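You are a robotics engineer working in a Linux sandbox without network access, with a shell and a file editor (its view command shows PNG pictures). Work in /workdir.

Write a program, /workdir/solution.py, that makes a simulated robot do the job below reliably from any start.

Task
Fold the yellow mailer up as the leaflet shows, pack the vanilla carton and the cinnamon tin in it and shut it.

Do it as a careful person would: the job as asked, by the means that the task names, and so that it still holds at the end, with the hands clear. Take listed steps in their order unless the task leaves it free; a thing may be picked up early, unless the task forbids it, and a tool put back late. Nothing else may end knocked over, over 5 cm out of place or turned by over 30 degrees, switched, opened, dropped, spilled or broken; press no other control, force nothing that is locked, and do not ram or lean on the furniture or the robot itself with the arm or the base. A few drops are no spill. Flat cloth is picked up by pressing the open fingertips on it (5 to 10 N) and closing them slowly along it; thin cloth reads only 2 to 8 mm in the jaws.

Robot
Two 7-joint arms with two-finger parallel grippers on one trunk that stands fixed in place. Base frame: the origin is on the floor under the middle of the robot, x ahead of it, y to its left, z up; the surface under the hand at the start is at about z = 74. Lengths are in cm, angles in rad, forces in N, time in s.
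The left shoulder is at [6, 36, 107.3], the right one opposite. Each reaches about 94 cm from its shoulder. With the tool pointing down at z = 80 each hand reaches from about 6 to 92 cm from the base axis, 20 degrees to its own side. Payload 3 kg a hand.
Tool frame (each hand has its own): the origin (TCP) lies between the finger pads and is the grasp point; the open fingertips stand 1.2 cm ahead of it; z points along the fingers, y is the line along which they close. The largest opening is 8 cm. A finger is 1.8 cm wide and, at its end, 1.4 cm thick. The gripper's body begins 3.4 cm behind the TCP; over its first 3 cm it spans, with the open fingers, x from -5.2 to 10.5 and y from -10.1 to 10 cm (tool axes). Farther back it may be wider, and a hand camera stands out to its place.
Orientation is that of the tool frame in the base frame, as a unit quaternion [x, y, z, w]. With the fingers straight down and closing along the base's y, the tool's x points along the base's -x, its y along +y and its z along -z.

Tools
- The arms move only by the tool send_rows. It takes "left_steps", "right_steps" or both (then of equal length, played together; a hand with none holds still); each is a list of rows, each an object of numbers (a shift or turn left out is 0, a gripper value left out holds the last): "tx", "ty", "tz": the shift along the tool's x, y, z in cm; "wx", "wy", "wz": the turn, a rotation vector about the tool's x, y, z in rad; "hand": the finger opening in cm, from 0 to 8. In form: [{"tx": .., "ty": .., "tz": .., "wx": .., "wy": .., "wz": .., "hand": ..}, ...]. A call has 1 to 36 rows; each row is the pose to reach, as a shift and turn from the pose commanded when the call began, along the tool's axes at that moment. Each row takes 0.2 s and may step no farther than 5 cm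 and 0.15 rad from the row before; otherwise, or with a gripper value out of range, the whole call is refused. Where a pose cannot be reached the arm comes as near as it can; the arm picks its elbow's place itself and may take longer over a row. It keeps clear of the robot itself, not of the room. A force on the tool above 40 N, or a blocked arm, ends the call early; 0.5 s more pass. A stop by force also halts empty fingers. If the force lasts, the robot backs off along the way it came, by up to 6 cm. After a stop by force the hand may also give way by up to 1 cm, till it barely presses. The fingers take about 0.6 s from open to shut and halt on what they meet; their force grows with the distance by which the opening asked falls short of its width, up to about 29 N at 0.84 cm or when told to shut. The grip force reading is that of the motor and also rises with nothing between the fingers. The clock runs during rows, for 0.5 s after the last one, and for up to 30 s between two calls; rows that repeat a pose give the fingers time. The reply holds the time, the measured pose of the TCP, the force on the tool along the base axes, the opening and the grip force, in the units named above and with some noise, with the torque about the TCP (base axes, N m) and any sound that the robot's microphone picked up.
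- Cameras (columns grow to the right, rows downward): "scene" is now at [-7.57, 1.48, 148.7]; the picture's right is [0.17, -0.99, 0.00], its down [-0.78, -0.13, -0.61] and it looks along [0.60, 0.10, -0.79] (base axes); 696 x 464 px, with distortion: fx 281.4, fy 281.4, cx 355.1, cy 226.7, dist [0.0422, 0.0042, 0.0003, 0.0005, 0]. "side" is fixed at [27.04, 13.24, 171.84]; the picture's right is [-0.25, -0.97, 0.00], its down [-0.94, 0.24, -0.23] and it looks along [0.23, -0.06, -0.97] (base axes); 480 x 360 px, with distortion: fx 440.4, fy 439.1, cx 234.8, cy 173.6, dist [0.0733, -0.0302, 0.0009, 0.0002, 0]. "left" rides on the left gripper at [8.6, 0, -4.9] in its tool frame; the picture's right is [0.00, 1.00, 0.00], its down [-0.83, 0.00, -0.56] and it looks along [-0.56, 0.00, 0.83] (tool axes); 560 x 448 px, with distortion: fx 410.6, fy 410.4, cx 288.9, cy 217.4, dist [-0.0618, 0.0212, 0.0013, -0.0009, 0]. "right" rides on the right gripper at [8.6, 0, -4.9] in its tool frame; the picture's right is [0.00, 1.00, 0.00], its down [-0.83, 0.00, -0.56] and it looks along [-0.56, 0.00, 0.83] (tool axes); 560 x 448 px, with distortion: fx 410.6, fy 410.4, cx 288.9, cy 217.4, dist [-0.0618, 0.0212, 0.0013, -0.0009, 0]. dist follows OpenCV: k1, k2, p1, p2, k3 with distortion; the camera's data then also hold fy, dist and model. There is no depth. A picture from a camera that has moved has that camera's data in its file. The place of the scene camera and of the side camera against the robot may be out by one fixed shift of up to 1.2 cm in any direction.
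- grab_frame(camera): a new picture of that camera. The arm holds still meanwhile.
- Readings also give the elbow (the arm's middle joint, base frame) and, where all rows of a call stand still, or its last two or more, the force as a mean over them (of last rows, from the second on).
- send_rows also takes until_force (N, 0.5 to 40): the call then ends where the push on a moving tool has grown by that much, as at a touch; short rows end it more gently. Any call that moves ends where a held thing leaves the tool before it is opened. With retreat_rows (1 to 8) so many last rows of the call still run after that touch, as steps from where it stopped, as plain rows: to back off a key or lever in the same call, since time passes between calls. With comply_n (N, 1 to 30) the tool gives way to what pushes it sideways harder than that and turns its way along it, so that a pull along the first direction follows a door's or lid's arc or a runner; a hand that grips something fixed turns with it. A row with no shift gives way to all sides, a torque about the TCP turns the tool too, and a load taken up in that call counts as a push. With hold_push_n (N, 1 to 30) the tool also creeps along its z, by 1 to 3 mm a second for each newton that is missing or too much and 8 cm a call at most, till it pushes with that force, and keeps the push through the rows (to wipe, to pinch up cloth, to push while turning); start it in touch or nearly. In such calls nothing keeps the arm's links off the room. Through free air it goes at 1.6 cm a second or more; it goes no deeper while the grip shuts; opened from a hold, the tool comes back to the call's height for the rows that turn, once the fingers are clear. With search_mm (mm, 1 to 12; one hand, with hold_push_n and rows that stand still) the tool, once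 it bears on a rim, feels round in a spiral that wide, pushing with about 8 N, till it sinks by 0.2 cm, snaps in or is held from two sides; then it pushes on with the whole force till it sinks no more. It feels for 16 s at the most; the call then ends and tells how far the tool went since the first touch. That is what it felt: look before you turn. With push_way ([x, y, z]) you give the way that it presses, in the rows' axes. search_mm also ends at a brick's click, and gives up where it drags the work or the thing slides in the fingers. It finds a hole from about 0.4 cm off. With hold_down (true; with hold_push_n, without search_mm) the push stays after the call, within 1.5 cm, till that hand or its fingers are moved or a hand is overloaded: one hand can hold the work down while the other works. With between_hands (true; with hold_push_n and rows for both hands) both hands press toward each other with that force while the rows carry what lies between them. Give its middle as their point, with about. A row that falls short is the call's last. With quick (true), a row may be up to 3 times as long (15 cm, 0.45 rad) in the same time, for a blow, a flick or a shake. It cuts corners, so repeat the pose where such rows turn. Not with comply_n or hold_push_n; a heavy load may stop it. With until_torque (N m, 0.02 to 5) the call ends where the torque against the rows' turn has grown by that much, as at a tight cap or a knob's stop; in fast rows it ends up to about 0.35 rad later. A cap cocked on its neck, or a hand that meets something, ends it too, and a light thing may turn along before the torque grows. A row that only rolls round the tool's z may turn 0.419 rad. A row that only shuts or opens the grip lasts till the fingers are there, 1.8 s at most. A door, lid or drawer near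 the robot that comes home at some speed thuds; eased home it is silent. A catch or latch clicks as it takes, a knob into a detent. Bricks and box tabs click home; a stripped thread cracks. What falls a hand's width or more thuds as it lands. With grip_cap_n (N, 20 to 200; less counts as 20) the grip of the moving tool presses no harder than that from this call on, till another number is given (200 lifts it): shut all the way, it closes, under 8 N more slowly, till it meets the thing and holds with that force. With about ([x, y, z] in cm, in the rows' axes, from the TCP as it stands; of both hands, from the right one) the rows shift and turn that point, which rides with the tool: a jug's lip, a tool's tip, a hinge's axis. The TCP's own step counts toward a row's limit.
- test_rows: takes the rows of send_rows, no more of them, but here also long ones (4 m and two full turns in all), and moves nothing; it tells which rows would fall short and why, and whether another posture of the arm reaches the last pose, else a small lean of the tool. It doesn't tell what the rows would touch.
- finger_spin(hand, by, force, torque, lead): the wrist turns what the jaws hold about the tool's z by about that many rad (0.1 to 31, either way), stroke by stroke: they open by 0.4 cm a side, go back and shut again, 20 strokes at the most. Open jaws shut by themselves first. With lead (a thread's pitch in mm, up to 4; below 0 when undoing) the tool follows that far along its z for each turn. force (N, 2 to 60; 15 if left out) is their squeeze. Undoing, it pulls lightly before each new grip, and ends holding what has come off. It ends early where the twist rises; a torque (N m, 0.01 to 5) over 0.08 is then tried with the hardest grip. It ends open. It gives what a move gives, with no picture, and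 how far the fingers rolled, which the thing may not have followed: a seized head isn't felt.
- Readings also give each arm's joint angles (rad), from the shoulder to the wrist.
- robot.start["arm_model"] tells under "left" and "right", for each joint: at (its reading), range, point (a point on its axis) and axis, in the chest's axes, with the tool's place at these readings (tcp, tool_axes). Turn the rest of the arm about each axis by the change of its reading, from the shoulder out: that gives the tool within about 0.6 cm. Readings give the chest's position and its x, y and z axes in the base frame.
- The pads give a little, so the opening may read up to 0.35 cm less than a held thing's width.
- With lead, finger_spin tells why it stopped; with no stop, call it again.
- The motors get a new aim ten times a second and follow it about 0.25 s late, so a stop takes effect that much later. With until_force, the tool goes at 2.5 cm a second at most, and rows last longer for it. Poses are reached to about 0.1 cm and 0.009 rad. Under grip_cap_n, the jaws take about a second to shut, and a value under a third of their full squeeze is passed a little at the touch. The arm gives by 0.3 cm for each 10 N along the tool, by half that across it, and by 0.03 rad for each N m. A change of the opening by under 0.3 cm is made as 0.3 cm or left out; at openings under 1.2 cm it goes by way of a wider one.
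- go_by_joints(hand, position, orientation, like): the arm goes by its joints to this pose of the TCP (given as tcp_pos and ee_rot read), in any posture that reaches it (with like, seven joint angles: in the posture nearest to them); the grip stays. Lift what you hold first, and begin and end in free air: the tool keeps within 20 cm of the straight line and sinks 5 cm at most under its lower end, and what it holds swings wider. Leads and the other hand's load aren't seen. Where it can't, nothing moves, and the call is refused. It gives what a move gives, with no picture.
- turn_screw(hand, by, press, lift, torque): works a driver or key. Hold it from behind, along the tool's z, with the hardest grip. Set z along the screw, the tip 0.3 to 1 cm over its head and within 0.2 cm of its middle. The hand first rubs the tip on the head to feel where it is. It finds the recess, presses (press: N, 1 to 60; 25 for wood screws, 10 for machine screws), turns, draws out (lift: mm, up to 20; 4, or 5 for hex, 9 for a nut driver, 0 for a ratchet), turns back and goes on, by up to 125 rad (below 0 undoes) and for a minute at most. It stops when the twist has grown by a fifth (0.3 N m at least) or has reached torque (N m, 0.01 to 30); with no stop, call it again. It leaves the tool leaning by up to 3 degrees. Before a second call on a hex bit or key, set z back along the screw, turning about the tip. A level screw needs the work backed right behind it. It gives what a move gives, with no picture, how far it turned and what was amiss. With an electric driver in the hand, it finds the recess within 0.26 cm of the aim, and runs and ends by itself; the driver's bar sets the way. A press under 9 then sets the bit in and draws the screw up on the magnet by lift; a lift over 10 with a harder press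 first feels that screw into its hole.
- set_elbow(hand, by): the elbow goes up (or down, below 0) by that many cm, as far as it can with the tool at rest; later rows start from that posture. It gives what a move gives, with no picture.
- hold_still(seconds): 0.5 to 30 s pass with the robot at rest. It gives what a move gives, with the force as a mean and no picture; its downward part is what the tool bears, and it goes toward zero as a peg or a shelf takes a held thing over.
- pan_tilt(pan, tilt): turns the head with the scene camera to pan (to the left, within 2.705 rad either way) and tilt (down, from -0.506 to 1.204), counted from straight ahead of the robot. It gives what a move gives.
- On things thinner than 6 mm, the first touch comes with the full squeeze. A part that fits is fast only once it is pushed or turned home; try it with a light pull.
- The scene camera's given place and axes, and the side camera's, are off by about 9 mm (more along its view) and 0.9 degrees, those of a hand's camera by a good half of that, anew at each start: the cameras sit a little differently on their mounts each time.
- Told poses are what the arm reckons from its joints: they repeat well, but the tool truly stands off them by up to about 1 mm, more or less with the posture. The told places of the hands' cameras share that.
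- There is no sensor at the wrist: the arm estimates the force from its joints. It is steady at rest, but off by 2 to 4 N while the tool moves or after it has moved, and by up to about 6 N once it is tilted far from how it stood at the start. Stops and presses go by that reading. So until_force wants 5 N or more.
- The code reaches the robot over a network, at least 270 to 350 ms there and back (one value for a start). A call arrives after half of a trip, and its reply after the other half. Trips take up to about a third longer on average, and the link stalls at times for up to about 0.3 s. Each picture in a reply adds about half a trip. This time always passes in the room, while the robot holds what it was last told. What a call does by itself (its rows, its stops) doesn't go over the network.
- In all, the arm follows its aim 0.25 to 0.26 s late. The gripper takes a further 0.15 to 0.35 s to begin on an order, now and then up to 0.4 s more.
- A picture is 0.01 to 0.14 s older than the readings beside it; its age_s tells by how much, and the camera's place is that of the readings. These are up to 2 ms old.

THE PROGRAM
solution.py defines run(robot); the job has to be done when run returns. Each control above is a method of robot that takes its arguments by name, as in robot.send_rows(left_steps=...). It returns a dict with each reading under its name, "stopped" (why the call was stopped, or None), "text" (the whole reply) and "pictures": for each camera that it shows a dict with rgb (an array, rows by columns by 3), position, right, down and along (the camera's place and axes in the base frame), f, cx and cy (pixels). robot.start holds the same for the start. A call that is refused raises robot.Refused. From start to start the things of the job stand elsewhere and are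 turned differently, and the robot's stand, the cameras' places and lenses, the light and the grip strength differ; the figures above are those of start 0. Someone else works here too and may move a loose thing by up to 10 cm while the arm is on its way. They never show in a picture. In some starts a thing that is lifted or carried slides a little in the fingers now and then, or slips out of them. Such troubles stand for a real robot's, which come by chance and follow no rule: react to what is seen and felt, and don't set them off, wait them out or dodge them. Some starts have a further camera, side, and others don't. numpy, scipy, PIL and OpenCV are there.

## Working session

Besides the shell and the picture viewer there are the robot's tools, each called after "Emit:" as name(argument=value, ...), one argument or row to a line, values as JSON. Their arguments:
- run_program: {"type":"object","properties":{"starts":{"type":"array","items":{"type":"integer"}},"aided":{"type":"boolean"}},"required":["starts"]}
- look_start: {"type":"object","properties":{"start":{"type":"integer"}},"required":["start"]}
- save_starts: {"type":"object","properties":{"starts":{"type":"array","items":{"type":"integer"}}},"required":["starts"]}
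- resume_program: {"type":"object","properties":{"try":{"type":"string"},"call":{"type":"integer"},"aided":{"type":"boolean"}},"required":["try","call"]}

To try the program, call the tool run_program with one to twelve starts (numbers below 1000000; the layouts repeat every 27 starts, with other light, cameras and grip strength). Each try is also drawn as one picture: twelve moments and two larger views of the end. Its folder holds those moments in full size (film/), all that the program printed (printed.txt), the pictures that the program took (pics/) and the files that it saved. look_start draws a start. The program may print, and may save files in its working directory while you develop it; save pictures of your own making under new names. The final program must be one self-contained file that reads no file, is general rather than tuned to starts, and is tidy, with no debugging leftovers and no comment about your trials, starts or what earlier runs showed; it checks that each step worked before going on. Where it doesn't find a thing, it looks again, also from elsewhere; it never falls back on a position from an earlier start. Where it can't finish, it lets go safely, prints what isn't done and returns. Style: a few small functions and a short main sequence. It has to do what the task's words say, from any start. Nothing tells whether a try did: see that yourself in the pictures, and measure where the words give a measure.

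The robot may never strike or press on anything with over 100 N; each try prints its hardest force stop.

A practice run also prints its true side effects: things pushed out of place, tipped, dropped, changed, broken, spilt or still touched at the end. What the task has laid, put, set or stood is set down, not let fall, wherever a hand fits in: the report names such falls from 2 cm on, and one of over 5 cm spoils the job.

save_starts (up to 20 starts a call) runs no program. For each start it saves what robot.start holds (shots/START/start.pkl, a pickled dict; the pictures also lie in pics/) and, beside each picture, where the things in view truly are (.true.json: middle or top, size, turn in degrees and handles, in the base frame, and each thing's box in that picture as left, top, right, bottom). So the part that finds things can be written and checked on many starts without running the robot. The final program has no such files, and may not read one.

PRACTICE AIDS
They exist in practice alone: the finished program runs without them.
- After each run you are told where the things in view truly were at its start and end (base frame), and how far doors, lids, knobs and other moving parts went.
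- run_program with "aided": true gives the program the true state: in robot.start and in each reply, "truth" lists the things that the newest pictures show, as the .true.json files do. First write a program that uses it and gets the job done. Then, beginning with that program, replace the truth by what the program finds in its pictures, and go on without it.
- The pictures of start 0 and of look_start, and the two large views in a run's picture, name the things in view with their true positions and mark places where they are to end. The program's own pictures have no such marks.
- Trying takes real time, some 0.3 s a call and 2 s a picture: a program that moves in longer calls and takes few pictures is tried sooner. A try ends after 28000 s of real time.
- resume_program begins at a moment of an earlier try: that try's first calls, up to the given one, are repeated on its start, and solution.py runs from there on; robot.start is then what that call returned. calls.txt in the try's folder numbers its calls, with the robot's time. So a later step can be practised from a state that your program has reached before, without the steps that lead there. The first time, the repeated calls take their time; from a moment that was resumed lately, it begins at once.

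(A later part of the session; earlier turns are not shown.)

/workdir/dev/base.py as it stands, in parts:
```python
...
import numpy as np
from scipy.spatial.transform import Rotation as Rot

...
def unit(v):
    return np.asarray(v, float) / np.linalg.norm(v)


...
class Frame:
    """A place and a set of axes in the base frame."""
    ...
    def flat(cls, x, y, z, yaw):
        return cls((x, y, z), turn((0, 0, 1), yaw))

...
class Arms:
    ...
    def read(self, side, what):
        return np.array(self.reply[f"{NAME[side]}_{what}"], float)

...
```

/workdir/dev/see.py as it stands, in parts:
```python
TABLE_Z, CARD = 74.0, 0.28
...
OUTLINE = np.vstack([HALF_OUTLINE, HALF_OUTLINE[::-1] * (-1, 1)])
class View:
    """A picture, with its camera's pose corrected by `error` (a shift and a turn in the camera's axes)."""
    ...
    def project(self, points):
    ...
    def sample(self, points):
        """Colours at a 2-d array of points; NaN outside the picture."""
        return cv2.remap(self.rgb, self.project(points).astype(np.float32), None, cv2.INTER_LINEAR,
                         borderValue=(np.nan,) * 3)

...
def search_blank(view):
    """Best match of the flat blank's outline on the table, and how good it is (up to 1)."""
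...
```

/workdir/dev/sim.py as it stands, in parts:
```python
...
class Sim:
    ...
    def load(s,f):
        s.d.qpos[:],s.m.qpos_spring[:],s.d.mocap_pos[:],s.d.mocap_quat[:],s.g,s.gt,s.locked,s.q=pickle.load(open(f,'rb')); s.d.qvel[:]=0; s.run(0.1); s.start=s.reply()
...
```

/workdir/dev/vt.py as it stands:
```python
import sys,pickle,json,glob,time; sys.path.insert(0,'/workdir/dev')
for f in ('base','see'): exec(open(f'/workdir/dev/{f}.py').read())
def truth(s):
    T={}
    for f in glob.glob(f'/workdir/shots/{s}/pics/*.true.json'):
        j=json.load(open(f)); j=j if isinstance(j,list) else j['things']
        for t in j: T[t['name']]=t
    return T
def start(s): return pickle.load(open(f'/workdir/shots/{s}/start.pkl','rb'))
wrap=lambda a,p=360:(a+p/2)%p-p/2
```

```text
truly, at the start (base frame, cm): yellow mailer middle [53.9, -17.3, 74.1], turned -69.0 degrees; vanilla carton middle [64.0, 15.4, 74.8], turned -6.0 degrees; yellow mailer inside top [54.2, -17.2, 74.3], turned -69.0 degrees; cinnamon tin middle [45.6, -46.7, 74.8], turned -76.0 degrees; yellow mailer left inner wall middle [47.2, -0.2, 74.1], turned to 0.0 degrees (shut 90.0, open 0.0); yellow mailer left wall top middle [48.4, -3.2, 74.1], turned to 0.0 degrees (shut 90.0, open 0.0); yellow mailer left outer wall middle [49.6, -6.3, 74.1], turned to -0.0 degrees (shut 90.0, open 0.0); yellow mailer left back ear middle [57.6, -4.2, 74.1], turned to 0.0 degrees (shut 90.0, open 0.0); yellow mailer left front ear middle [42.3, -10.1, 74.1], turned to -0.0 degrees (shut 90.0, open 0.0); shredding drum middle [57.5, -59.5, 79.5], turned -90.0 degrees; yellow mailer right inner wall middle [60.5, -34.4, 74.1], turned to 0.0 degrees (shut 90.0, open 0.0); yellow mailer left lid wing middle [65.8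, -2.1, 74.1], turned to 0.0 degrees (shut 90.0, open 0.0); yellow mailer right wall top middle [59.3, -31.4, 74.1], turned to 0.0 degrees (shut 90.0, open 0.0); yellow mailer right front ear middle [50.1, -30.4, 74.1], turned to -0.0 degrees (shut 90.0, open 0.0); yellow mailer right outer wall middle [58.1, -28.3, 74.1], turned to -0.0 degrees (shut 90.0, open 0.0); grater housing middle [67.5, -59.0, 79.0], turned -90.0 degrees
truly, at the end (base frame, cm): yellow mailer middle [53.9, -17.3, 74.1], turned -69.0 degrees; vanilla carton middle [64.0, 15.4, 74.8], turned -6.0 degrees; yellow mailer inside top [54.2, -17.2, 74.3], turned -69.0 degrees; cinnamon tin middle [45.6, -46.7, 74.8], turned -76.0 degrees; hinge pin middle [60.7, 36.5, 74.8], turned -90.0 degrees; drip tray middle [61.7, 46.0, 75.0], turned -90.0 degrees; yellow mailer right inner wall middle [60.5, -34.4, 74.1], turned to 0.0 degrees (shut 90.0, open 0.0); yellow mailer right wall top middle [59.3, -31.4, 74.1], turned to 0.0 degrees (shut 90.0, open 0.0); heat dial middle [70.5, 33.5, 74.8], turned -90.0 degrees; yellow mailer right outer wall middle [58.1, -28.3, 74.1], turned to -0.0 degrees (shut 90.0, open 0.0); shredding drum middle [57.5, -59.5, 79.5], turned -90.0 degrees; yellow mailer right front ear middle [50.1, -30.4, 74.1], turned to -0.0 degrees (shut 90.0, open 0.0); grater housing middle [67.5, -59.0, 79.0], turned -90.0 degrees; yellow mailer right back ear middle [65.4, -24.5, 74.1], turned to 0.0 degrees (shut 90.0, open 0.0); overflow ring middle [77.0, 43.5, 74.5], turned -90.0 degrees; yellow dish middle [47.0, -59.0, 76.1], turned -90.0 degrees
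truly, parts that move: yellow mailer left inner wall turns from 90 (shut) to 0 (open) degrees: 0 at the start, 0 to 0 on the way, 0 at the end; yellow mailer left wall top turns from 90 (shut) to 0 (open) degrees: 0 at the start, 0 to 0 on the way, 0 at the end; yellow mailer left outer wall turns from 90 (shut) to 0 (open) degrees: -0 at the start, -0 to -0 on the way, -0 at the end; yellow mailer left back ear turns from 90 (shut) to 0 (open) degrees: 0 at the start, 0 to 0 on the way, 0 at the end; yellow mailer left front ear turns from 90 (shut) to 0 (open) degrees: -0 at the start, -0 to -0 on the way, -0 at the end; yellow mailer right inner wall turns from 90 (shut) to 0 (open) degrees: 0 at the start, 0 to 0 on the way, 0 at the end; yellow mailer left lid wing turns from 90 (shut) to 0 (open) degrees: 0 at the start, 0 to 0 on the way, 0 at the end; yellow mailer right wall top turns from 90 (shut) to 0 (open) degrees: 0 at the start, 0 to 0 on the way, 0 at the end

start 38: the program ran to its end; ended at 47 s after 28 calls; force stops 0; side effects: none; picture: runs/047_start38/film.png
truly, at the start (base frame, cm): yellow mailer middle [59.2, -2.3, 74.1], turned 111.0 degrees; vanilla carton middle [58.9, 25.7, 74.8], turned 122.0 degrees; yellow mailer inside top [58.8, -2.5, 74.3], turned 111.0 degrees; cinnamon tin middle [66.8, -27.9, 74.8], turned 32.0 degrees; yellow mailer left lid wing middle [47.2, -17.4, 74.1], turned to 0.0 degrees (shut 90.0, open 0.0); yellow mailer right inner wall middle [52.8, 14.8, 74.1], turned to 0.0 degrees (shut 90.0, open 0.0); yellow mailer right front ear middle [63.1, 10.7, 74.1], turned to -0.0 degrees (shut 90.0, open 0.0); yellow mailer right wall top middle [53.9, 11.8, 74.1], turned to 0.0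 degrees (shut 90.0, open 0.0); yellow mailer left back ear middle [55.4, -15.4, 74.1], turned to 0.0 degrees (shut 90.0, open 0.0); yellow mailer right outer wall middle [55.1, 8.7, 74.1], turned to -0.0 degrees (shut 90.0, open 0.0); heat dial middle [65.5, 43.5, 74.8], turned -90.0 degrees; yellow mailer lid middle [43.7, -8.2, 74.1], turned to -0.0 degrees (shut 90.0, open 0.0); yellow mailer tuck flap middle [36.4, -10.9, 74.1], turned to -0.0 degrees (shut 90.0, open 0.0); shredding drum middle [52.5, -49.5, 79.5], turned -90.0 degrees; yellow mailer left inner wall middle [65.7, -19.5, 74.1], turned to 0.0 degrees (shut 90.0, open 0.0); yellow mailer left wall top middle [64.5, -16.4, 74.1], turned to 0.0 degrees (shut 90.0, open 0.0)
truly, at the end (base frame, cm): yellow mailer middle [59.2, -2.3, 74.1], turned 111.0 degrees; vanilla carton middle [58.9, 25.7, 74.8], turned 122.0 degrees; yellow mailer inside top [58.8, -2.5, 74.3], turned 111.0 degrees; cinnamon tin middle [66.8, -27.9, 74.8], turned 32.0 degrees; grater housing middle [62.5, -49.0, 79.0], turned -90.0 degrees; shredding drum middle [52.5, -49.5, 79.5], turned -90.0 degrees; heat dial middle [65.5, 43.5, 74.8], turned -90.0 degrees; hinge pin middle [55.7, 46.5, 74.8], turned -90.0 degrees; drip tray middle [56.7, 56.0, 75.0], turned -90.0 degrees; overflow ring middle [72.0, 53.5, 74.5], turned -90.0 degrees; yellow dish middle [42.0, -49.0, 76.1], turned -90.0 degrees; yellow mailer left inner wall middle [65.7, -19.5, 74.1], turned to 0.0 degrees (shut 90.0, open 0.0); grater column middle [43.5, -61.0, 77.7], turned -90.0 degrees; yellow mailer left wall top middle [64.5, -16.4, 74.1], turned to 0.0 degrees (shut 90.0, open 0.0); yellow mailer left back ear middle [55.4, -15.4, 74.1], turned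 to 0.0 degrees (shut 90.0, open 0.0); yellow mailer left lid wing middle [47.2, -17.4, 74.1], turned to 0.0 degrees (shut 90.0, open 0.0)
truly, parts that move: yellow mailer left lid wing turns from 90 (shut) to 0 (open) degrees: 0 at the start, 0 to 0 on the way, 0 at the end; yellow mailer right inner wall turns from 90 (shut) to 0 (open) degrees: 0 at the start, 0 to 0 on the way, 0 at the end; yellow mailer right front ear turns from 90 (shut) to 0 (open) degrees: -0 at the start, -0 to -0 on the way, -0 at the end; yellow mailer right wall top turns from 90 (shut) to 0 (open) degrees: 0 at the start, 0 to 0 on the way, 0 at the end; yellow mailer left back ear turns from 90 (shut) to 0 (open) degrees: 0 at the start, 0 to 0 on the way, 0 at the end; yellow mailer right outer wall turns from 90 (shut) to 0 (open) degrees: -0 at the start, -0 to -0 on the way, -0 at the end; yellow mailer lid turns from 90 (shut) to 0 (open) degrees: -0 at the start, -0 to -0 on the way, -0 at the end; yellow mailer tuck flap turns from 90 (shut) to 0 (open) degrees: -0 at the start, -0 to -0 on the way, -0 at the end

start 40: the program ran to its end; ended at 48 s after 28 calls; force stops 0; side effects: none; picture: runs/047_start40/film.png
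truly, at the start (base frame, cm): yellow mailer middle [60.3, 8.0, 74.1], turned 134.0 degrees; vanilla carton middle [76.7, 20.5, 74.8], turned -155.0 degrees; yellow mailer inside top [60.0, 7.7, 74.3], turned 134.0 degrees; cinnamon tin middle [68.3, -32.4, 74.8], turned -90.0 degrees; yellow mailer left lid wing middle [55.3, -10.6, 74.1], turned to 0.0 degrees (shut 90.0, open 0.0); shredding drum middle [62.5, -49.5, 79.5], turned -90.0 degrees; yellow mailer left back ear middle [62.0, -5.5, 74.1], turned to 0.0 degrees (shut 90.0, open 0.0); yellow dish middle [52.0, -49.0, 76.1], turned -90.0 degrees; yellow mailer tuck flap middle [42.9, -9.0, 74.1], turned to -0.0 degrees (shut 90.0, open 0.0); yellow mailer lid middle [48.5, -3.5, 74.1], turned to -0.0 degrees (shut 90.0, open 0.0); grater housing middle [72.5, -49.0, 79.0], turned -90.0 degrees; yellow mailer right front ear middle [58.6, 21.5, 74.1], turned to -0.0 degrees (shut 90.0, open 0.0); yellow mailer left inner wall middle [73.1, -5.1, 74.1], turned to 0.0 degrees (shut 90.0, open 0.0); yellow mailer left wall top middle [70.9, -2.8, 74.1], turned to 0.0 degrees (shut 90.0, open 0.0); hinge pin middle [65.7, 46.5, 74.8], turned -90.0 degrees; yellow mailer left outer wall middle [68.6, -0.4, 74.1], turned to -0.0 degrees (shut 90.0, open 0.0)
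truly, at the end (base frame, cm): yellow mailer middle [60.3, 8.0, 74.1], turned 134.0 degrees; vanilla carton middle [76.7, 20.5, 74.8], turned -155.0 degrees; yellow mailer inside top [60.0, 7.7, 74.3], turned 134.0 degrees; cinnamon tin middle [68.3, -32.4, 74.8], turned -90.0 degrees; shredding drum middle [62.5, -49.5, 79.5], turned -90.0 degrees; hinge pin middle [65.7, 46.5, 74.8], turned -90.0 degrees; grater housing middle [72.5, -49.0, 79.0], turned -90.0 degrees; yellow dish middle [52.0, -49.0, 76.1], turned -90.0 degrees; heat dial middle [75.5, 43.5, 74.8], turned -90.0 degrees; drip tray middle [66.7, 56.0, 75.0], turned -90.0 degrees; grater column middle [53.5, -61.0, 77.7], turned -90.0 degrees; yellow mailer right front ear middle [58.6, 21.5, 74.1], turned to -0.0 degrees (shut 90.0, open 0.0); yellow mailer right inner wall middle [47.5, 21.1, 74.1], turned to 0.0 degrees (shut 90.0, open 0.0); yellow mailer right wall top middle [49.8, 18.8, 74.1], turned to 0.0 degrees (shut 90.0, open 0.0); yellow mailer right outer wall middle [52.1, 16.5, 74.1], turned to -0.0 degrees (shut 90.0, open 0.0); overflow ring middle [82.0, 53.5, 74.5], turned -90.0 degrees
truly, parts that move: yellow mailer left lid wing turns from 90 (shut) to 0 (open) degrees: 0 at the start, 0 to 0 on the way, 0 at the end; yellow mailer left back ear turns from 90 (shut) to 0 (open) degrees: 0 at the start, 0 to 0 on the way, 0 at the end; yellow mailer tuck flap turns from 90 (shut) to 0 (open) degrees: -0 at the start, -0 to -0 on the way, -0 at the end; yellow mailer lid turns from 90 (shut) to 0 (open) degrees: -0 at the start, -0 to -0 on the way, -0 at the end; yellow mailer right front ear turns from 90 (shut) to 0 (open) degrees: -0 at the start, -0 to -0 on the way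, -0 at the end; yellow mailer left inner wall turns from 90 (shut) to 0 (open) degrees: 0 at the start, 0 to 0 on the way, 0 at the end; yellow mailer left wall top turns from 90 (shut) to 0 (open) degrees: 0 at the start, 0 to 0 on the way, 0 at the end; yellow mailer left outer wall turns from 90 (shut) to 0 (open) degrees: -0 at the start, -0 to -0 on the way, -0 at the end

start 43: the program ran to its end; ended at 49 s after 28 calls; force stops 0; side effects: none; picture: runs/047_start43/film.png
truly, at the start (base frame, cm): yellow mailer middle [50.0, -2.5, 74.1], turned 23.0 degrees; vanilla carton middle [64.5, 25.5, 74.8], turned 53.0 degrees; yellow mailer inside top [49.8, -2.1, 74.3], turned 23.0 degrees; cinnamon tin middle [60.5, -23.5, 74.8], turned -45.0 degrees; shredding drum middle [52.5, -49.5, 79.5], turned -90.0 degrees; yellow mailer right lid wing middle [52.5, 16.7, 74.1], turned to 0.0 degrees (shut 90.0, open 0.0); grater housing middle [62.5, -49.0, 79.0], turned -90.0 degrees; yellow mailer right back ear middle [56.7, 9.4, 74.1], turned to 0.0 degrees (shut 90.0, open 0.0); yellow mailer lid middle [43.5, 12.8, 74.1], turned to -0.0 degrees (shut 90.0, open 0.0); yellow mailer tuck flap middle [40.4, 19.9, 74.1], turned to -0.0 degrees (shut 90.0, open 0.0); yellow mailer back wall middle [46.7, 5.2, 74.1], turned to -0.0 degrees (shut 90.0, open 0.0); yellow mailer left front ear middle [43.2, -14.3, 74.1], turned to -0.0 degrees (shut 90.0, open 0.0); yellow mailer front wall middle [53.2, -10.1, 74.1], turned to 0.0 degrees (shut 90.0, open 0.0); yellow dish middle [42.0, -49.0, 76.1], turned -90.0 degrees; yellow mailer right outer wall middle [60.8, 2.2, 74.1], turned to -0.0 degrees (shut 90.0, open 0.0); yellow mailer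 right wall top middle [63.8, 3.5, 74.1], turned to 0.0 degrees (shut 90.0, open 0.0)
truly, at the end (base frame, cm): yellow mailer middle [50.0, -2.5, 74.1], turned 23.0 degrees; vanilla carton middle [64.5, 25.5, 74.8], turned 53.0 degrees; yellow mailer inside top [49.8, -2.1, 74.3], turned 23.0 degrees; cinnamon tin middle [60.5, -23.5, 74.8], turned -45.0 degrees; grater housing middle [62.5, -49.0, 79.0], turned -90.0 degrees; shredding drum middle [52.5, -49.5, 79.5], turned -90.0 degrees; heat dial middle [65.5, 43.5, 74.8], turned -90.0 degrees; hinge pin middle [55.7, 46.5, 74.8], turned -90.0 degrees; drip tray middle [56.7, 56.0, 75.0], turned -90.0 degrees; overflow ring middle [72.0, 53.5, 74.5], turned -90.0 degrees; yellow dish middle [42.0, -49.0, 76.1], turned -90.0 degrees; grater column middle [43.5, -61.0, 77.7], turned -90.0 degrees; yellow mailer right lid wing middle [52.5, 16.7, 74.1], turned to 0.0 degrees (shut 90.0, open 0.0); grater base middle [58.5, -68.0, 76.0], turned -90.0 degrees; yellow mailer tuck flap middle [40.4, 19.9, 74.1], turned to -0.0 degrees (shut 90.0, open 0.0); leaflet middle [82.4, -68.0, 87.3], turned -90.0 degrees
truly, parts that move: yellow mailer right lid wing turns from 90 (shut) to 0 (open) degrees: 0 at the start, 0 to 0 on the way, 0 at the end; yellow mailer right back ear turns from 90 (shut) to 0 (open) degrees: 0 at the start, 0 to 0 on the way, 0 at the end; yellow mailer lid turns from 90 (shut) to 0 (open) degrees: -0 at the start, -0 to -0 on the way, -0 at the end; yellow mailer tuck flap turns from 90 (shut) to 0 (open) degrees: -0 at the start, -0 to -0 on the way, -0 at the end; yellow mailer back wall turns from 90 (shut) to 0 (open) degrees: -0 at the start, -0 to -0 on the way, -0 at the end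; yellow mailer left front ear turns from 90 (shut) to 0 (open) degrees: -0 at the start, -0 to -0 on the way, -0 at the end; yellow mailer front wall turns from 90 (shut) to 0 (open) degrees: 0 at the start, 0 to 0 on the way, 0 at the end; yellow mailer right outer wall turns from 90 (shut) to 0 (open) degrees: -0 at the start, -0 to -0 on the way, -0 at the end

start 46: the program ran to its end; ended at 51 s after 28 calls; force stops 0; side effects: none; picture: runs/047_start46/film.png
truly, at the start (base frame, cm): yellow mailer middle [62.2, -15.1, 74.1], turned 50.0 degrees; vanilla carton middle [53.7, 27.9, 74.8], turned -57.0 degrees; yellow mailer inside top [61.9, -14.9, 74.3], turned 50.0 degrees; cinnamon tin middle [57.1, -39.6, 74.8], turned 59.0 degrees; shredding drum middle [57.5, -49.5, 79.5], turned -90.0 degrees; yellow mailer left inner wall middle [50.4, -29.2, 74.1], turned to 0.0 degrees (shut 90.0, open 0.0); yellow mailer left wall top middle [52.5, -26.7, 74.1], turned to 0.0 degrees (shut 90.0, open 0.0); yellow mailer left outer wall middle [54.6, -24.2, 74.1], turned to -0.0 degrees (shut 90.0, open 0.0); yellow mailer left front ear middle [61.5, -28.7, 74.1], turned to -0.0 degrees (shut 90.0, open 0.0); yellow dish middle [47.0, -49.0, 76.1], turned -90.0 degrees; grater housing middle [67.5, -49.0, 79.0], turned -90.0 degrees; yellow mailer left back ear middle [48.9, -18.2, 74.1], turned to 0.0 degrees (shut 90.0, open 0.0); yellow mailer front wall middle [68.6, -20.5, 74.1], turned to 0.0 degrees (shut 90.0, open 0.0); grater column middle [48.5, -61.0, 77.7], turned -90.0 degrees; yellow mailer left lid wing middle [43.1, -12.0, 74.1], turned to 0.0 degrees (shut 90.0, open 0.0); yellow mailer right lid wing middle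 [55.8, 3.1, 74.1], turned to 0.0 degrees (shut 90.0, open 0.0)
truly, at the end (base frame, cm): yellow mailer middle [62.2, -15.1, 74.1], turned 50.0 degrees; vanilla carton middle [53.7, 27.9, 74.8], turned -57.0 degrees; yellow mailer inside top [61.9, -14.9, 74.3], turned 50.0 degrees; cinnamon tin middle [57.1, -39.6, 74.8], turned 59.0 degrees; shredding drum middle [57.5, -49.5, 79.5], turned -90.0 degrees; grater housing middle [67.5, -49.0, 79.0], turned -90.0 degrees; hinge pin middle [60.7, 46.5, 74.8], turned -90.0 degrees; heat dial middle [70.5, 43.5, 74.8], turned -90.0 degrees; yellow mailer left front ear middle [61.5, -28.7, 74.1], turned to -0.0 degrees (shut 90.0, open 0.0); yellow dish middle [47.0, -49.0, 76.1], turned -90.0 degrees; yellow mailer left inner wall middle [50.4, -29.2, 74.1], turned to 0.0 degrees (shut 90.0, open 0.0); yellow mailer left wall top middle [52.5, -26.7, 74.1], turned to 0.0 degrees (shut 90.0, open 0.0); drip tray middle [61.7, 56.0, 75.0], turned -90.0 degrees; yellow mailer left outer wall middle [54.6, -24.2, 74.1], turned to -0.0 degrees (shut 90.0, open 0.0); grater column middle [48.5, -61.0, 77.7], turned -90.0 degrees; yellow mailer front wall middle [68.6, -20.5, 74.1], turned to 0.0 degrees (shut 90.0, open 0.0)
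truly, parts that move: yellow mailer left inner wall turns from 90 (shut) to 0 (open) degrees: 0 at the start, 0 to 0 on the way, 0 at the end; yellow mailer left wall top turns from 90 (shut) to 0 (open) degrees: 0 at the start, 0 to 0 on the way, 0 at the end; yellow mailer left outer wall turns from 90 (shut) to 0 (open) degrees: -0 at the start, -0 to -0 on the way, -0 at the end; yellow mailer left front ear turns from 90 (shut) to 0 (open) degrees: -0 at the start, -0 to -0 on the way, -0 at the end; yellow mailer left back ear turns from 90 (shut) to 0 (open) degrees: 0 at the start, 0 to 0 on the way, 0 at the end; yellow mailer front wall turns from 90 (shut) to 0 (open) degrees: 0 at the start, 0 to 0 on the way, 0 at the end; yellow mailer left lid wing turns from 90 (shut) to 0 (open) degrees: 0 at the start, 0 to 0 on the way, 0 at the end; yellow mailer right lid wing turns from 90 (shut) to 0 (open) degrees: 0 at the start, 0 to 0 on the way, 0 at the end

start 49: the program ran to its end; ended at 49 s after 28 calls; force stops 0; side effects: none; picture: runs/047_start49/film.png
truly, at the start (base frame, cm): yellow mailer middle [51.7, -6.1, 74.1], turned -86.0 degrees; vanilla carton middle [58.1, 21.2, 74.8], turned 19.0 degrees; yellow mailer inside top [52.1, -6.0, 74.3], turned -86.0 degrees; cinnamon tin middle [73.0, -24.5, 74.8], turned -99.0 degrees; shredding drum middle [57.5, -54.5, 79.5], turned -90.0 degrees; yellow mailer left inner wall middle [50.4, 12.2, 74.1], turned to 0.0 degrees (shut 90.0, open 0.0); yellow mailer right inner wall middle [52.9, -24.3, 74.1], turned to 0.0 degrees (shut 90.0, open 0.0); yellow mailer left wall top middle [50.7, 9.0, 74.1], turned to 0.0 degrees (shut 90.0, open 0.0); yellow mailer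 left outer wall middle [50.9, 5.7, 74.1], turned to -0.0 degrees (shut 90.0, open 0.0); yellow mailer right wall top middle [52.7, -21.1, 74.1], turned to 0.0 degrees (shut 90.0, open 0.0); yellow mailer left back ear middle [59.1, 5.3, 74.1], turned to 0.0 degrees (shut 90.0, open 0.0); yellow mailer right outer wall middle [52.5, -17.8, 74.1], turned to -0.0 degrees (shut 90.0, open 0.0); grater housing middle [67.5, -54.0, 79.0], turned -90.0 degrees; yellow mailer left front ear middle [42.7, 4.2, 74.1], turned to -0.0 degrees (shut 90.0, open 0.0); yellow dish middle [47.0, -54.0, 76.1], turned -90.0 degrees; yellow mailer right back ear middle [60.6, -16.3, 74.1], turned to 0.0 degrees (shut 90.0, open 0.0)
truly, at the end (base frame, cm): yellow mailer middle [51.7, -6.1, 74.1], turned -86.0 degrees; vanilla carton middle [58.1, 21.2, 74.8], turned 19.0 degrees; yellow mailer inside top [52.1, -6.0, 74.3], turned -86.0 degrees; cinnamon tin middle [73.0, -24.5, 74.8], turned -99.0 degrees; hinge pin middle [60.7, 41.5, 74.8], turned -90.0 degrees; shredding drum middle [57.5, -54.5, 79.5], turned -90.0 degrees; grater housing middle [67.5, -54.0, 79.0], turned -90.0 degrees; heat dial middle [70.5, 38.5, 74.8], turned -90.0 degrees; drip tray middle [61.7, 51.0, 75.0], turned -90.0 degrees; yellow mailer right inner wall middle [52.9, -24.3, 74.1], turned to 0.0 degrees (shut 90.0, open 0.0); yellow dish middle [47.0, -54.0, 76.1], turned -90.0 degrees; overflow ring middle [77.0, 48.5, 74.5], turned -90.0 degrees; yellow mailer right wall top middle [52.7, -21.1, 74.1], turned to 0.0 degrees (shut 90.0, open 0.0); yellow mailer right outer wall middle [52.5, -17.8, 74.1], turned to -0.0 degrees (shut 90.0, open 0.0); yellow mailer right back ear middle [60.6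, -16.3, 74.1], turned to 0.0 degrees (shut 90.0, open 0.0); grater column middle [48.5, -66.0, 77.7], turned -90.0 degrees
truly, parts that move: yellow mailer left inner wall turns from 90 (shut) to 0 (open) degrees: 0 at the start, 0 to 0 on the way, 0 at the end; yellow mailer right inner wall turns from 90 (shut) to 0 (open) degrees: 0 at the start, 0 to 0 on the way, 0 at the end; yellow mailer left wall top turns from 90 (shut) to 0 (open) degrees: 0 at the start, 0 to 0 on the way, 0 at the end; yellow mailer left outer wall turns from 90 (shut) to 0 (open) degrees: -0 at the start, -0 to -0 on the way, -0 at the end; yellow mailer right wall top turns from 90 (shut) to 0 (open) degrees: 0 at the start, 0 to 0 on the way, 0 at the end; yellow mailer left back ear turns from 90 (shut) to 0 (open) degrees: 0 at the start, 0 to 0 on the way, 0 at the end; yellow mailer right outer wall turns from 90 (shut) to 0 (open) degrees: -0 at the start, -0 to -0 on the way, -0 at the end; yellow mailer left front ear turns from 90 (shut) to 0 (open) degrees: -0 at the start, -0 to -0 on the way, -0 at the end

start 51: the program ran to its end; ended at 52 s after 28 calls; force stops 0; side effects: none; picture: runs/047_start51/film.png
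truly, at the start (base frame, cm): yellow mailer middle [48.8, -13.5, 74.1], turned -99.0 degrees; vanilla carton middle [72.5, 10.5, 74.8], turned -114.0 degrees; yellow mailer inside top [49.2, -13.5, 74.3], turned -99.0 degrees; cinnamon tin middle [55.0, -39.2, 74.8], turned -50.0 degrees; yellow mailer right inner wall middle [45.8, -31.6, 74.1], turned to 0.0 degrees (shut 90.0, open 0.0); yellow mailer right wall top middle [46.3, -28.4, 74.1], turned to 0.0 degrees (shut 90.0, open 0.0); yellow mailer right front ear middle [38.9, -22.9, 74.1], turned to -0.0 degrees (shut 90.0, open 0.0); yellow mailer right outer wall middle [46.9, -25.1, 74.1], turned to -0.0 degrees (shut 90.0, open 0.0); yellow mailer right back ear middle [55.1, -25.5, 74.1], turned to 0.0 degrees (shut 90.0, open 0.0); drip tray middle [56.7, 46.0, 75.0], turned -90.0 degrees; yellow mailer front wall middle [40.6, -12.1, 74.1], turned to 0.0 degrees (shut 90.0, open 0.0); shredding drum middle [52.5, -59.5, 79.5], turned -90.0 degrees; yellow dish middle [42.0, -59.0, 76.1], turned -90.0 degrees; yellow mailer right lid wing middle [63.6, -25.9, 74.1], turned to 0.0 degrees (shut 90.0, open 0.0); hinge pin middle [55.7, 36.5, 74.8], turned -90.0 degrees; yellow mailer back wall middle [57.0, -14.8, 74.1], turned to -0.0 degrees (shut 90.0, open 0.0)
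truly, at the end (base frame, cm): yellow mailer middle [48.8, -13.5, 74.1], turned -99.0 degrees; vanilla carton middle [72.5, 10.5, 74.8], turned -114.0 degrees; yellow mailer inside top [49.2, -13.5, 74.3], turned -99.0 degrees; cinnamon tin middle [55.0, -39.2, 74.8], turned -50.0 degrees; hinge pin middle [55.7, 36.5, 74.8], turned -90.0 degrees; drip tray middle [56.7, 46.0, 75.0], turned -90.0 degrees; heat dial middle [65.5, 33.5, 74.8], turned -90.0 degrees; overflow ring middle [72.0, 43.5, 74.5], turned -90.0 degrees; grater housing middle [62.5, -59.0, 79.0], turned -90.0 degrees; shredding drum middle [52.5, -59.5, 79.5], turned -90.0 degrees; yellow mailer right lid wing middle [63.6, -25.9, 74.1], turned to 0.0 degrees (shut 90.0, open 0.0); yellow mailer right back ear middle [55.1, -25.5, 74.1], turned to 0.0 degrees (shut 90.0, open 0.0); yellow mailer right inner wall middle [45.8, -31.6, 74.1], turned to 0.0 degrees (shut 90.0, open 0.0); yellow mailer right wall top middle [46.3, -28.4, 74.1], turned to 0.0 degrees (shut 90.0, open 0.0); yellow mailer right outer wall middle [46.9, -25.1, 74.1], turned to -0.0 degrees (shut 90.0, open 0.0); yellow mailer lid middle [65.1, -16.2, 74.1], turned to -0.0 degrees (shut 90.0, open 0.0)
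truly, parts that move: yellow mailer right inner wall turns from 90 (shut) to 0 (open) degrees: 0 at the start, 0 to 0 on the way, 0 at the end; yellow mailer right wall top turns from 90 (shut) to 0 (open) degrees: 0 at the start, 0 to 0 on the way, 0 at the end; yellow mailer right front ear turns from 90 (shut) to 0 (open) degrees: -0 at the start, -0 to -0 on the way, -0 at the end; yellow mailer right outer wall turns from 90 (shut) to 0 (open) degrees: -0 at the start, -0 to -0 on the way, -0 at the end; yellow mailer right back ear turns from 90 (shut) to 0 (open) degrees: 0 at the start, 0 to 0 on the way, 0 at the end; yellow mailer front wall turns from 90 (shut) to 0 (open) degrees: 0 at the start, 0 to 0 on the way, 0 at the end; yellow mailer right lid wing turns from 90 (shut) to 0 (open) degrees: 0 at the start, 0 to 0 on the way, 0 at the end; yellow mailer back wall turns from 90 (shut) to 0 (open) degrees: -0 at the start, -0 to -0 on the way, -0 at the end

start 53: the program ran to its end; ended at 50 s after 28 calls; force stops 0; side effects: none; picture: runs/047_start53/film.png
truly, at the start (base frame, cm): yellow mailer middle [59.1, -6.5, 74.1], turned 16.0 degrees; vanilla carton middle [74.4, 18.3, 74.8], turned 62.0 degrees; yellow mailer inside top [58.9, -6.1, 74.3], turned 16.0 degrees; cinnamon tin middle [45.6, -25.0, 74.8], turned -71.0 degrees; shredding drum middle [57.5, -49.5, 79.5], turned -90.0 degrees; grater housing middle [67.5, -49.0, 79.0], turned -90.0 degrees; yellow mailer left front ear middle [50.8, -17.3, 74.1], turned to -0.0 degrees (shut 90.0, open 0.0); yellow mailer front wall middle [61.3, -14.5, 74.1], turned to 0.0 degrees (shut 90.0, open 0.0); yellow dish middle [47.0, -49.0, 76.1], turned -90.0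 degrees; yellow mailer lid middle [54.6, 9.5, 74.1], turned to -0.0 degrees (shut 90.0, open 0.0); yellow mailer tuck flap middle [52.5, 17.0, 74.1], turned to -0.0 degrees (shut 90.0, open 0.0); yellow mailer right front ear middle [71.7, -11.5, 74.1], turned to -0.0 degrees (shut 90.0, open 0.0); yellow mailer left lid wing middle [45.1, 6.9, 74.1], turned to 0.0 degrees (shut 90.0, open 0.0); yellow mailer back wall middle [56.8, 1.6, 74.1], turned to -0.0 degrees (shut 90.0, open 0.0); yellow mailer right lid wing middle [64.1, 12.1, 74.1], turned to 0.0 degrees (shut 90.0, open 0.0); yellow mailer left outer wall middle [47.7, -9.6, 74.1], turned to -0.0 degrees (shut 90.0, open 0.0)
truly, at the end (base frame, cm): yellow mailer middle [59.1, -6.5, 74.1], turned 16.0 degrees; vanilla carton middle [74.4, 18.3, 74.8], turned 62.0 degrees; yellow mailer inside top [58.9, -6.1, 74.3], turned 16.0 degrees; cinnamon tin middle [45.6, -25.0, 74.8], turned -71.0 degrees; shredding drum middle [57.5, -49.5, 79.5], turned -90.0 degrees; grater housing middle [67.5, -49.0, 79.0], turned -90.0 degrees; hinge pin middle [60.7, 46.5, 74.8], turned -90.0 degrees; heat dial middle [70.5, 43.5, 74.8], turned -90.0 degrees; yellow dish middle [47.0, -49.0, 76.1], turned -90.0 degrees; drip tray middle [61.7, 56.0, 75.0], turned -90.0 degrees; grater column middle [48.5, -61.0, 77.7], turned -90.0 degrees; overflow ring middle [77.0, 53.5, 74.5], turned -90.0 degrees; yellow mailer tuck flap middle [52.5, 17.0, 74.1], turned to -0.0 degrees (shut 90.0, open 0.0); yellow mailer left front ear middle [50.8, -17.3, 74.1], turned to -0.0 degrees (shut 90.0, open 0.0); yellow mailer front wall middle [61.3, -14.5, 74.1], turned to 0.0 degrees (shut 90.0, open 0.0); grater base middle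 [63.5, -68.0, 76.0], turned -90.0 degrees
truly, parts that move: yellow mailer left front ear turns from 90 (shut) to 0 (open) degrees: -0 at the start, -0 to -0 on the way, -0 at the end; yellow mailer front wall turns from 90 (shut) to 0 (open) degrees: 0 at the start, 0 to 0 on the way, 0 at the end; yellow mailer lid turns from 90 (shut) to 0 (open) degrees: -0 at the start, -0 to -0 on the way, -0 at the end; yellow mailer tuck flap turns from 90 (shut) to 0 (open) degrees: -0 at the start, -0 to -0 on the way, -0 at the end; yellow mailer right front ear turns from 90 (shut) to 0 (open) degrees: -0 at the start, -0 to -0 on the way, -0 at the end; yellow mailer left lid wing turns from 90 (shut) to 0 (open) degrees: 0 at the start, 0 to 0 on the way, 0 at the end; yellow mailer back wall turns from 90 (shut) to 0 (open) degrees: -0 at the start, -0 to -0 on the way, -0 at the end; yellow mailer right lid wing turns from 90 (shut) to 0 (open) degrees: 0 at the start, 0 to 0 on the way, 0 at the end

start 27: the program ran to its end; ended at 62 s after 28 calls; force stops 0; side effects: none; picture: runs/047_start27/film.png
truly, at the start (base frame, cm): yellow mailer middle [48.8, 6.6, 74.1], turned -48.0 degrees; vanilla carton middle [51.8, 36.3, 74.8], turned 83.0 degrees; yellow mailer inside top [49.1, 6.9, 74.3], turned -48.0 degrees; cinnamon tin middle [51.8, -21.0, 74.8], turned 1.0 degrees; yellow mailer right front ear middle [49.9, -6.9, 74.1], turned to -0.0 degrees (shut 90.0, open 0.0); yellow mailer right wall top middle [58.9, -4.6, 74.1], turned to 0.0 degrees (shut 90.0, open 0.0); yellow mailer right outer wall middle [56.7, -2.1, 74.1], turned to -0.0 degrees (shut 90.0, open 0.0); yellow mailer right inner wall middle [61.0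, -7.0, 74.1], turned to 0.0 degrees (shut 90.0, open 0.0); yellow mailer left lid wing middle [54.5, 25.1, 74.1], turned to 0.0 degrees (shut 90.0, open 0.0); yellow mailer left back ear middle [47.6, 20.2, 74.1], turned to 0.0 degrees (shut 90.0, open 0.0); yellow mailer front wall middle [42.6, 1.1, 74.1], turned to 0.0 degrees (shut 90.0, open 0.0); yellow mailer right back ear middle [62.1, 4.1, 74.1], turned to 0.0 degrees (shut 90.0, open 0.0); yellow mailer left wall top middle [38.7, 17.8, 74.1], turned to 0.0 degrees (shut 90.0, open 0.0); yellow mailer left inner wall middle [36.5, 20.2, 74.1], turned to 0.0 degrees (shut 90.0, open 0.0); yellow mailer left outer wall middle [40.9, 15.4, 74.1], turned to -0.0 degrees (shut 90.0, open 0.0); yellow mailer lid middle [61.1, 17.7, 74.1], turned to -0.0 degrees (shut 90.0, open 0.0)
truly, at the end (base frame, cm): yellow mailer middle [48.8, 6.6, 74.1], turned -48.0 degrees; vanilla carton middle [51.8, 36.3, 74.8], turned 83.0 degrees; yellow mailer inside top [49.1, 6.9, 74.3], turned -48.0 degrees; cinnamon tin middle [51.8, -21.0, 74.8], turned 1.0 degrees; grater housing middle [57.5, -34.0, 79.0], turned -90.0 degrees; shredding drum middle [47.5, -34.5, 79.5], turned -90.0 degrees; leaflet middle [77.4, -53.0, 87.3], turned -90.0 degrees; grater base middle [53.5, -53.0, 76.0], turned -90.0 degrees; yellow mailer left lid wing middle [54.5, 25.1, 74.1], turned to 0.0 degrees (shut 90.0, open 0.0); heat dial middle [60.5, 58.5, 74.8], turned -90.0 degrees; yellow mailer tuck flap middle [66.9, 22.9, 74.1], turned to -0.0 degrees (shut 90.0, open 0.0); grater column middle [38.5, -46.0, 77.7], turned -90.0 degrees; yellow dish middle [37.0, -34.0, 76.1], turned -90.0 degrees; yellow mailer lid middle [61.1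, 17.7, 74.1], turned to -0.0 degrees (shut 90.0, open 0.0); yellow mailer left back ear middle [47.6, 20.2, 74.1], turned to 0.0 degrees (shut 90.0, open 0.0); hinge pin middle [50.7, 61.5, 74.8], turned -90.0 degrees
truly, parts that move: yellow mailer right front ear turns from 90 (shut) to 0 (open) degrees: -0 at the start, -0 to -0 on the way, -0 at the end; yellow mailer right wall top turns from 90 (shut) to 0 (open) degrees: 0 at the start, 0 to 0 on the way, 0 at the end; yellow mailer right outer wall turns from 90 (shut) to 0 (open) degrees: -0 at the start, -0 to -0 on the way, -0 at the end; yellow mailer right inner wall turns from 90 (shut) to 0 (open) degrees: 0 at the start, 0 to 0 on the way, 0 at the end; yellow mailer left lid wing turns from 90 (shut) to 0 (open) degrees: 0 at the start, 0 to 0 on the way, 0 at the end; yellow mailer left back ear turns from 90 (shut) to 0 (open) degrees: 0 at the start, 0 to 0 on the way, 0 at the end; yellow mailer front wall turns from 90 (shut) to 0 (open) degrees: 0 at the start, 0 to 0 on the way, 0 at the end; yellow mailer right back ear turns from 90 (shut) to 0 (open) degrees: 0 at the start, 0 to 0 on the way, 0 at the end
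```

```bash
cd /workdir; python3 - <<'E'
import pickle,cv2,numpy as np
rows=[]
for s in (28,35,46):
    D=pickle.load(open(f'runs/047_start{s}/looks.pkl','rb'))
    rows.append(np.hstack([cv2.resize(D[k]['rgb'][:,:,::-1],(350,280),interpolation=cv2.INTER_AREA) for k in ('left-20','right120','leftitem0','rightitem80')]))
cv2.imwrite('v/a.png',np.vstack(rows))
E
```

```text
(no output)
```

View /workdir/v/a.png

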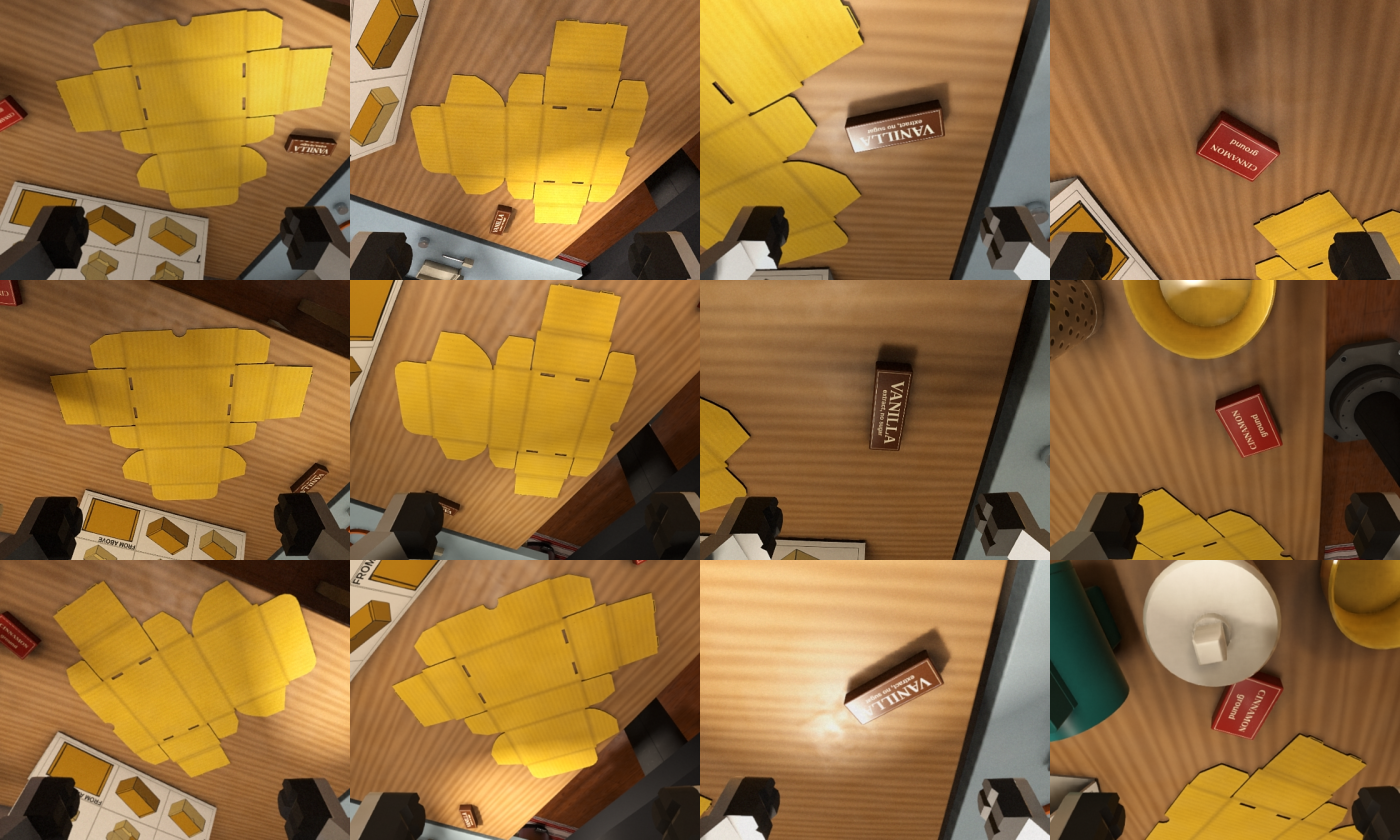

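```bash
cd /workdir; cat >> dev/see.py <<'E'


def rim(corners, z, spacing=0.7):
    """Points along a counter-clockwise polygon at height z, with their outward normals."""
    points, normals = [], []
    for a, b in zip(corners, np.roll(corners, -1, 0)):
        for t in np.arange(0.5, np.linalg.norm(b - a) - 0.3, spacing):
            points.append([*(a + t * unit(b - a)), z])
            normals.append([unit(b - a)[1], -unit(b - a)[0], 0])
    return np.array(points), np.array(normals)


BLANK_RIM = rim(OUTLINE, CARD)


def find_edges(view, frame, model, reach, feature=yellowness, least=0.025):
    """Looks along the model's normals for the steepest fall of `feature`.

    Returns the model points that have one, and for each a line in the picture (normal and offset)."""
    points, normals = frame.out(model[0]), model[1] @ frame.axes.T
    start = view.project(points)
    pixel = 0.1 / np.linalg.norm(view.project(points + 0.1 * normals) - start, axis=1).clip(0.05)
    count = int(reach / np.median(pixel) * 2) + 5
    offsets = np.arange(-count, count + 1) * pixel[:, None] / 2
    profile = feature(view.sample(points[:, None] + offsets[..., None] * normals[:, None]))
    fall = np.nan_to_num(sum(profile[:, k:k - 8 or None] * w for k, w in enumerate((1, 2, 3, 2, 0, -2, -3, -2, -1))) / 8)
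    best = fall[:, 1:-1].argmax(1) + 1
    before, peak, after = (fall[np.arange(len(fall)), best + k] for k in (-1, 0, 1))
    offset = (best + 4 - count + (after - before) / (2 * (2 * peak - before - after) + 1e-9)) * pixel / 2
    found = points + offset.clip(-2 * reach, 2 * reach)[:, None] * normals
    good = (peak > least) & (peak >= before) & (peak >= after)
    way = view.project(found + 0.1 * np.cross(frame.axes[:, 2], normals)) - view.project(found)
    across = way[:, ::-1] * (1, -1) / np.linalg.norm(way, axis=1, keepdims=True).clip(1e-9)
    return model[0][good], across[good], (across * view.project(found)).sum(1)[good]


def misfit(view, frame, edges):
    points, across, offset = edges
    return (view.project(frame.out(points)) * across).sum(1) - offset


def calibrate(views, errors):
    """Fits the cameras' mounting errors to several views of the flat blank, and returns the blank's frame."""
    frames = [search_blank(view)[1] for view in views]
    spread = np.repeat([0.6, 0.012], 3)
    values = np.r_[frames[-1].origin[:2], frames[-1].yaw, np.zeros(6 * len(errors))]

    def residuals(v):
        for error, new in zip(errors, v[3:].reshape(-1, 6)):
            error[:] = new * spread
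        frame = Frame.flat(v[0], v[1], TABLE_Z, v[2])
        return np.concatenate([misfit(view, frame, e) for view, e in zip(views, edges)] + [v[3:] * 0.5])
    for reach, slack in ((1.2, 5.0), (0.7, 1.0), (0.4, 0.5)):
        edges = [find_edges(view, frame, BLANK_RIM, reach) for view, frame in zip(views, frames)]
        values = least_squares(residuals, values, loss="soft_l1" if slack > 1 else "cauchy", f_scale=slack).x
        frames = [Frame.flat(values[0], values[1], TABLE_Z, values[2])] * len(views)
    return frames[0], np.mean(np.abs(residuals(values)) < 1)
E
sed -i 's/^from scipy.spatial/from scipy.optimize import least_squares\nfrom scipy.spatial/' dev/base.py
cat >> dev/vt.py <<'E'
LOOKS=(28,31,33,35,38,40,43,46,49,51,53,27)
def looks(s,keys=('left-20','left50','left120','right-20','right50','right120')):
    D=pickle.load(open(f'/workdir/runs/047_start{s}/looks.pkl','rb')); E={c:np.zeros(6) for c in ('scene','left','right')}
    V={k:View(p,E[re.match('scene|left|right',k)[0]]) for k,p in D.items() if k!='truth'}
    f,q=calibrate([V[k] for k in ('scene',)+keys],list(E.values())); return D,V,E,f,q
E
python3 - <<'E'
exec(open('/workdir/dev/vt.py').read())
out={}
for s in LOOKS:
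    t0=time.time(); D,V,E,f,q=looks(s); m=D['truth']['yellow mailer']; out[s]=(E,f.origin,f.yaw)
    _,_,E2,f2,_=looks(s,('left-20','left120','right-20','right120'))
    print(s,'%.2f'%q,(f.origin-m['centre'])[:2].round(2),round(wrap(f.yaw-m['yaw']),2),(f2.origin-f.origin)[:2].round(2),round(f2.yaw-f.yaw,2),(E['left']*[1,1,1,57,57,57]).round(2),((E2['left']-E['left'])*[1,1,1,57,57,57]).round(2),'%.1fs'%(time.time()-t0))
pickle.dump(out,open('dev/cal.pkl','wb'))
E
```

```text
28 0.79 [ 0.05 -0.09] -0.09 [0. 0.] -0.03 [-0.07  0.65 -0.32  0.34 -0.41 -0.17] [-0.09  0.02 -0.03  0.02  0.1   0.05] 8.3s
31 0.73 [0.04 0.03] -0.03 [0.04 0.02] 0.18 [-0.49 -0.4  -1.19  0.46 -0.06 -0.64] [ 0.02  0.06  0.03  0.03 -0.02 -0.27] 8.1s
33 0.75 [-0.22 -0.16] -0.21 [ 0.02 -0.  ] 0.02 [ 0.14  0.44  0.04  0.03 -0.05  0.71] [-0.01 -0.08  0.01 -0.07  0.02 -0.01] 8.8s
35 0.75 [-0.06  0.04] -0.18 [ 0.   -0.01] 0.07 [ 0.51  0.18 -0.39  0.02 -0.14  1.09] [-0.18 -0.07 -0.01 -0.06  0.18 -0.09] 7.8s
38 0.73 [-0.   -0.07] -0.28 [ 0. -0.] 0.11 [ 0.39  0.24 -0.58  0.44  0.38  0.18] [ 0.    0.18 -0.1   0.19  0.   -0.06] 8.1s
40 0.73 [-0.    0.04] 0.43 [ 0.02 -0.02] -0.09 [-0.21 -0.18  0.5  -0.02  0.16  0.07] [-0.04 -0.07  0.03 -0.07  0.03  0.09] 7.4s
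43 0.76 [-0.08  0.09] 0.19 [ 0.01 -0.  ] -0.04 [ 0.18 -0.12 -0.31  0.58  0.49 -0.3 ] [-0.09  0.02  0.02  0.03  0.11  0.1 ] 9.6s
46 0.67 [-0.06 -0.06] 0.52 [-0.02 -0.  ] -0.07 [-0.1   0.11  0.04 -0.27  0.09 -0.58] [ 0.01  0.21 -0.1   0.29 -0.06  0.  ] 8.8s
49 0.60 [0.23 0.02] 0.15 [-0.01  0.  ] 0.13 [-0.58 -0.04  0.38 -0.14  0.22 -0.32] [-0.05 -0.16 -0.06 -0.13 -0.01 -0.07] 10.3s
51 0.80 [-0.14  0.02] -0.27 [ 0.01 -0.02] 0.25 [ 0.23  0.07  0.12  0.46  0.5  -0.12] [-0.15 -0.03  0.01 -0.03  0.18 -0.19] 9.8s
53 0.72 [-0.11  0.05] -1.07 [-0.01 -0.  ] 0.18 [-0.05 -0.39  0.95  0.71 -0.08  0.24] [-0.08  0.04 -0.    0.02  0.09 -0.17] 8.2s
27 0.80 [0.07 0.06] 0.12 [ 0.   -0.01] 0.01 [ 0.28 -0.18  0.86 -0.12 -0.25 -0.57] [-0.16  0.08 -0.03  0.09  0.19  0.03] 7.8s
```

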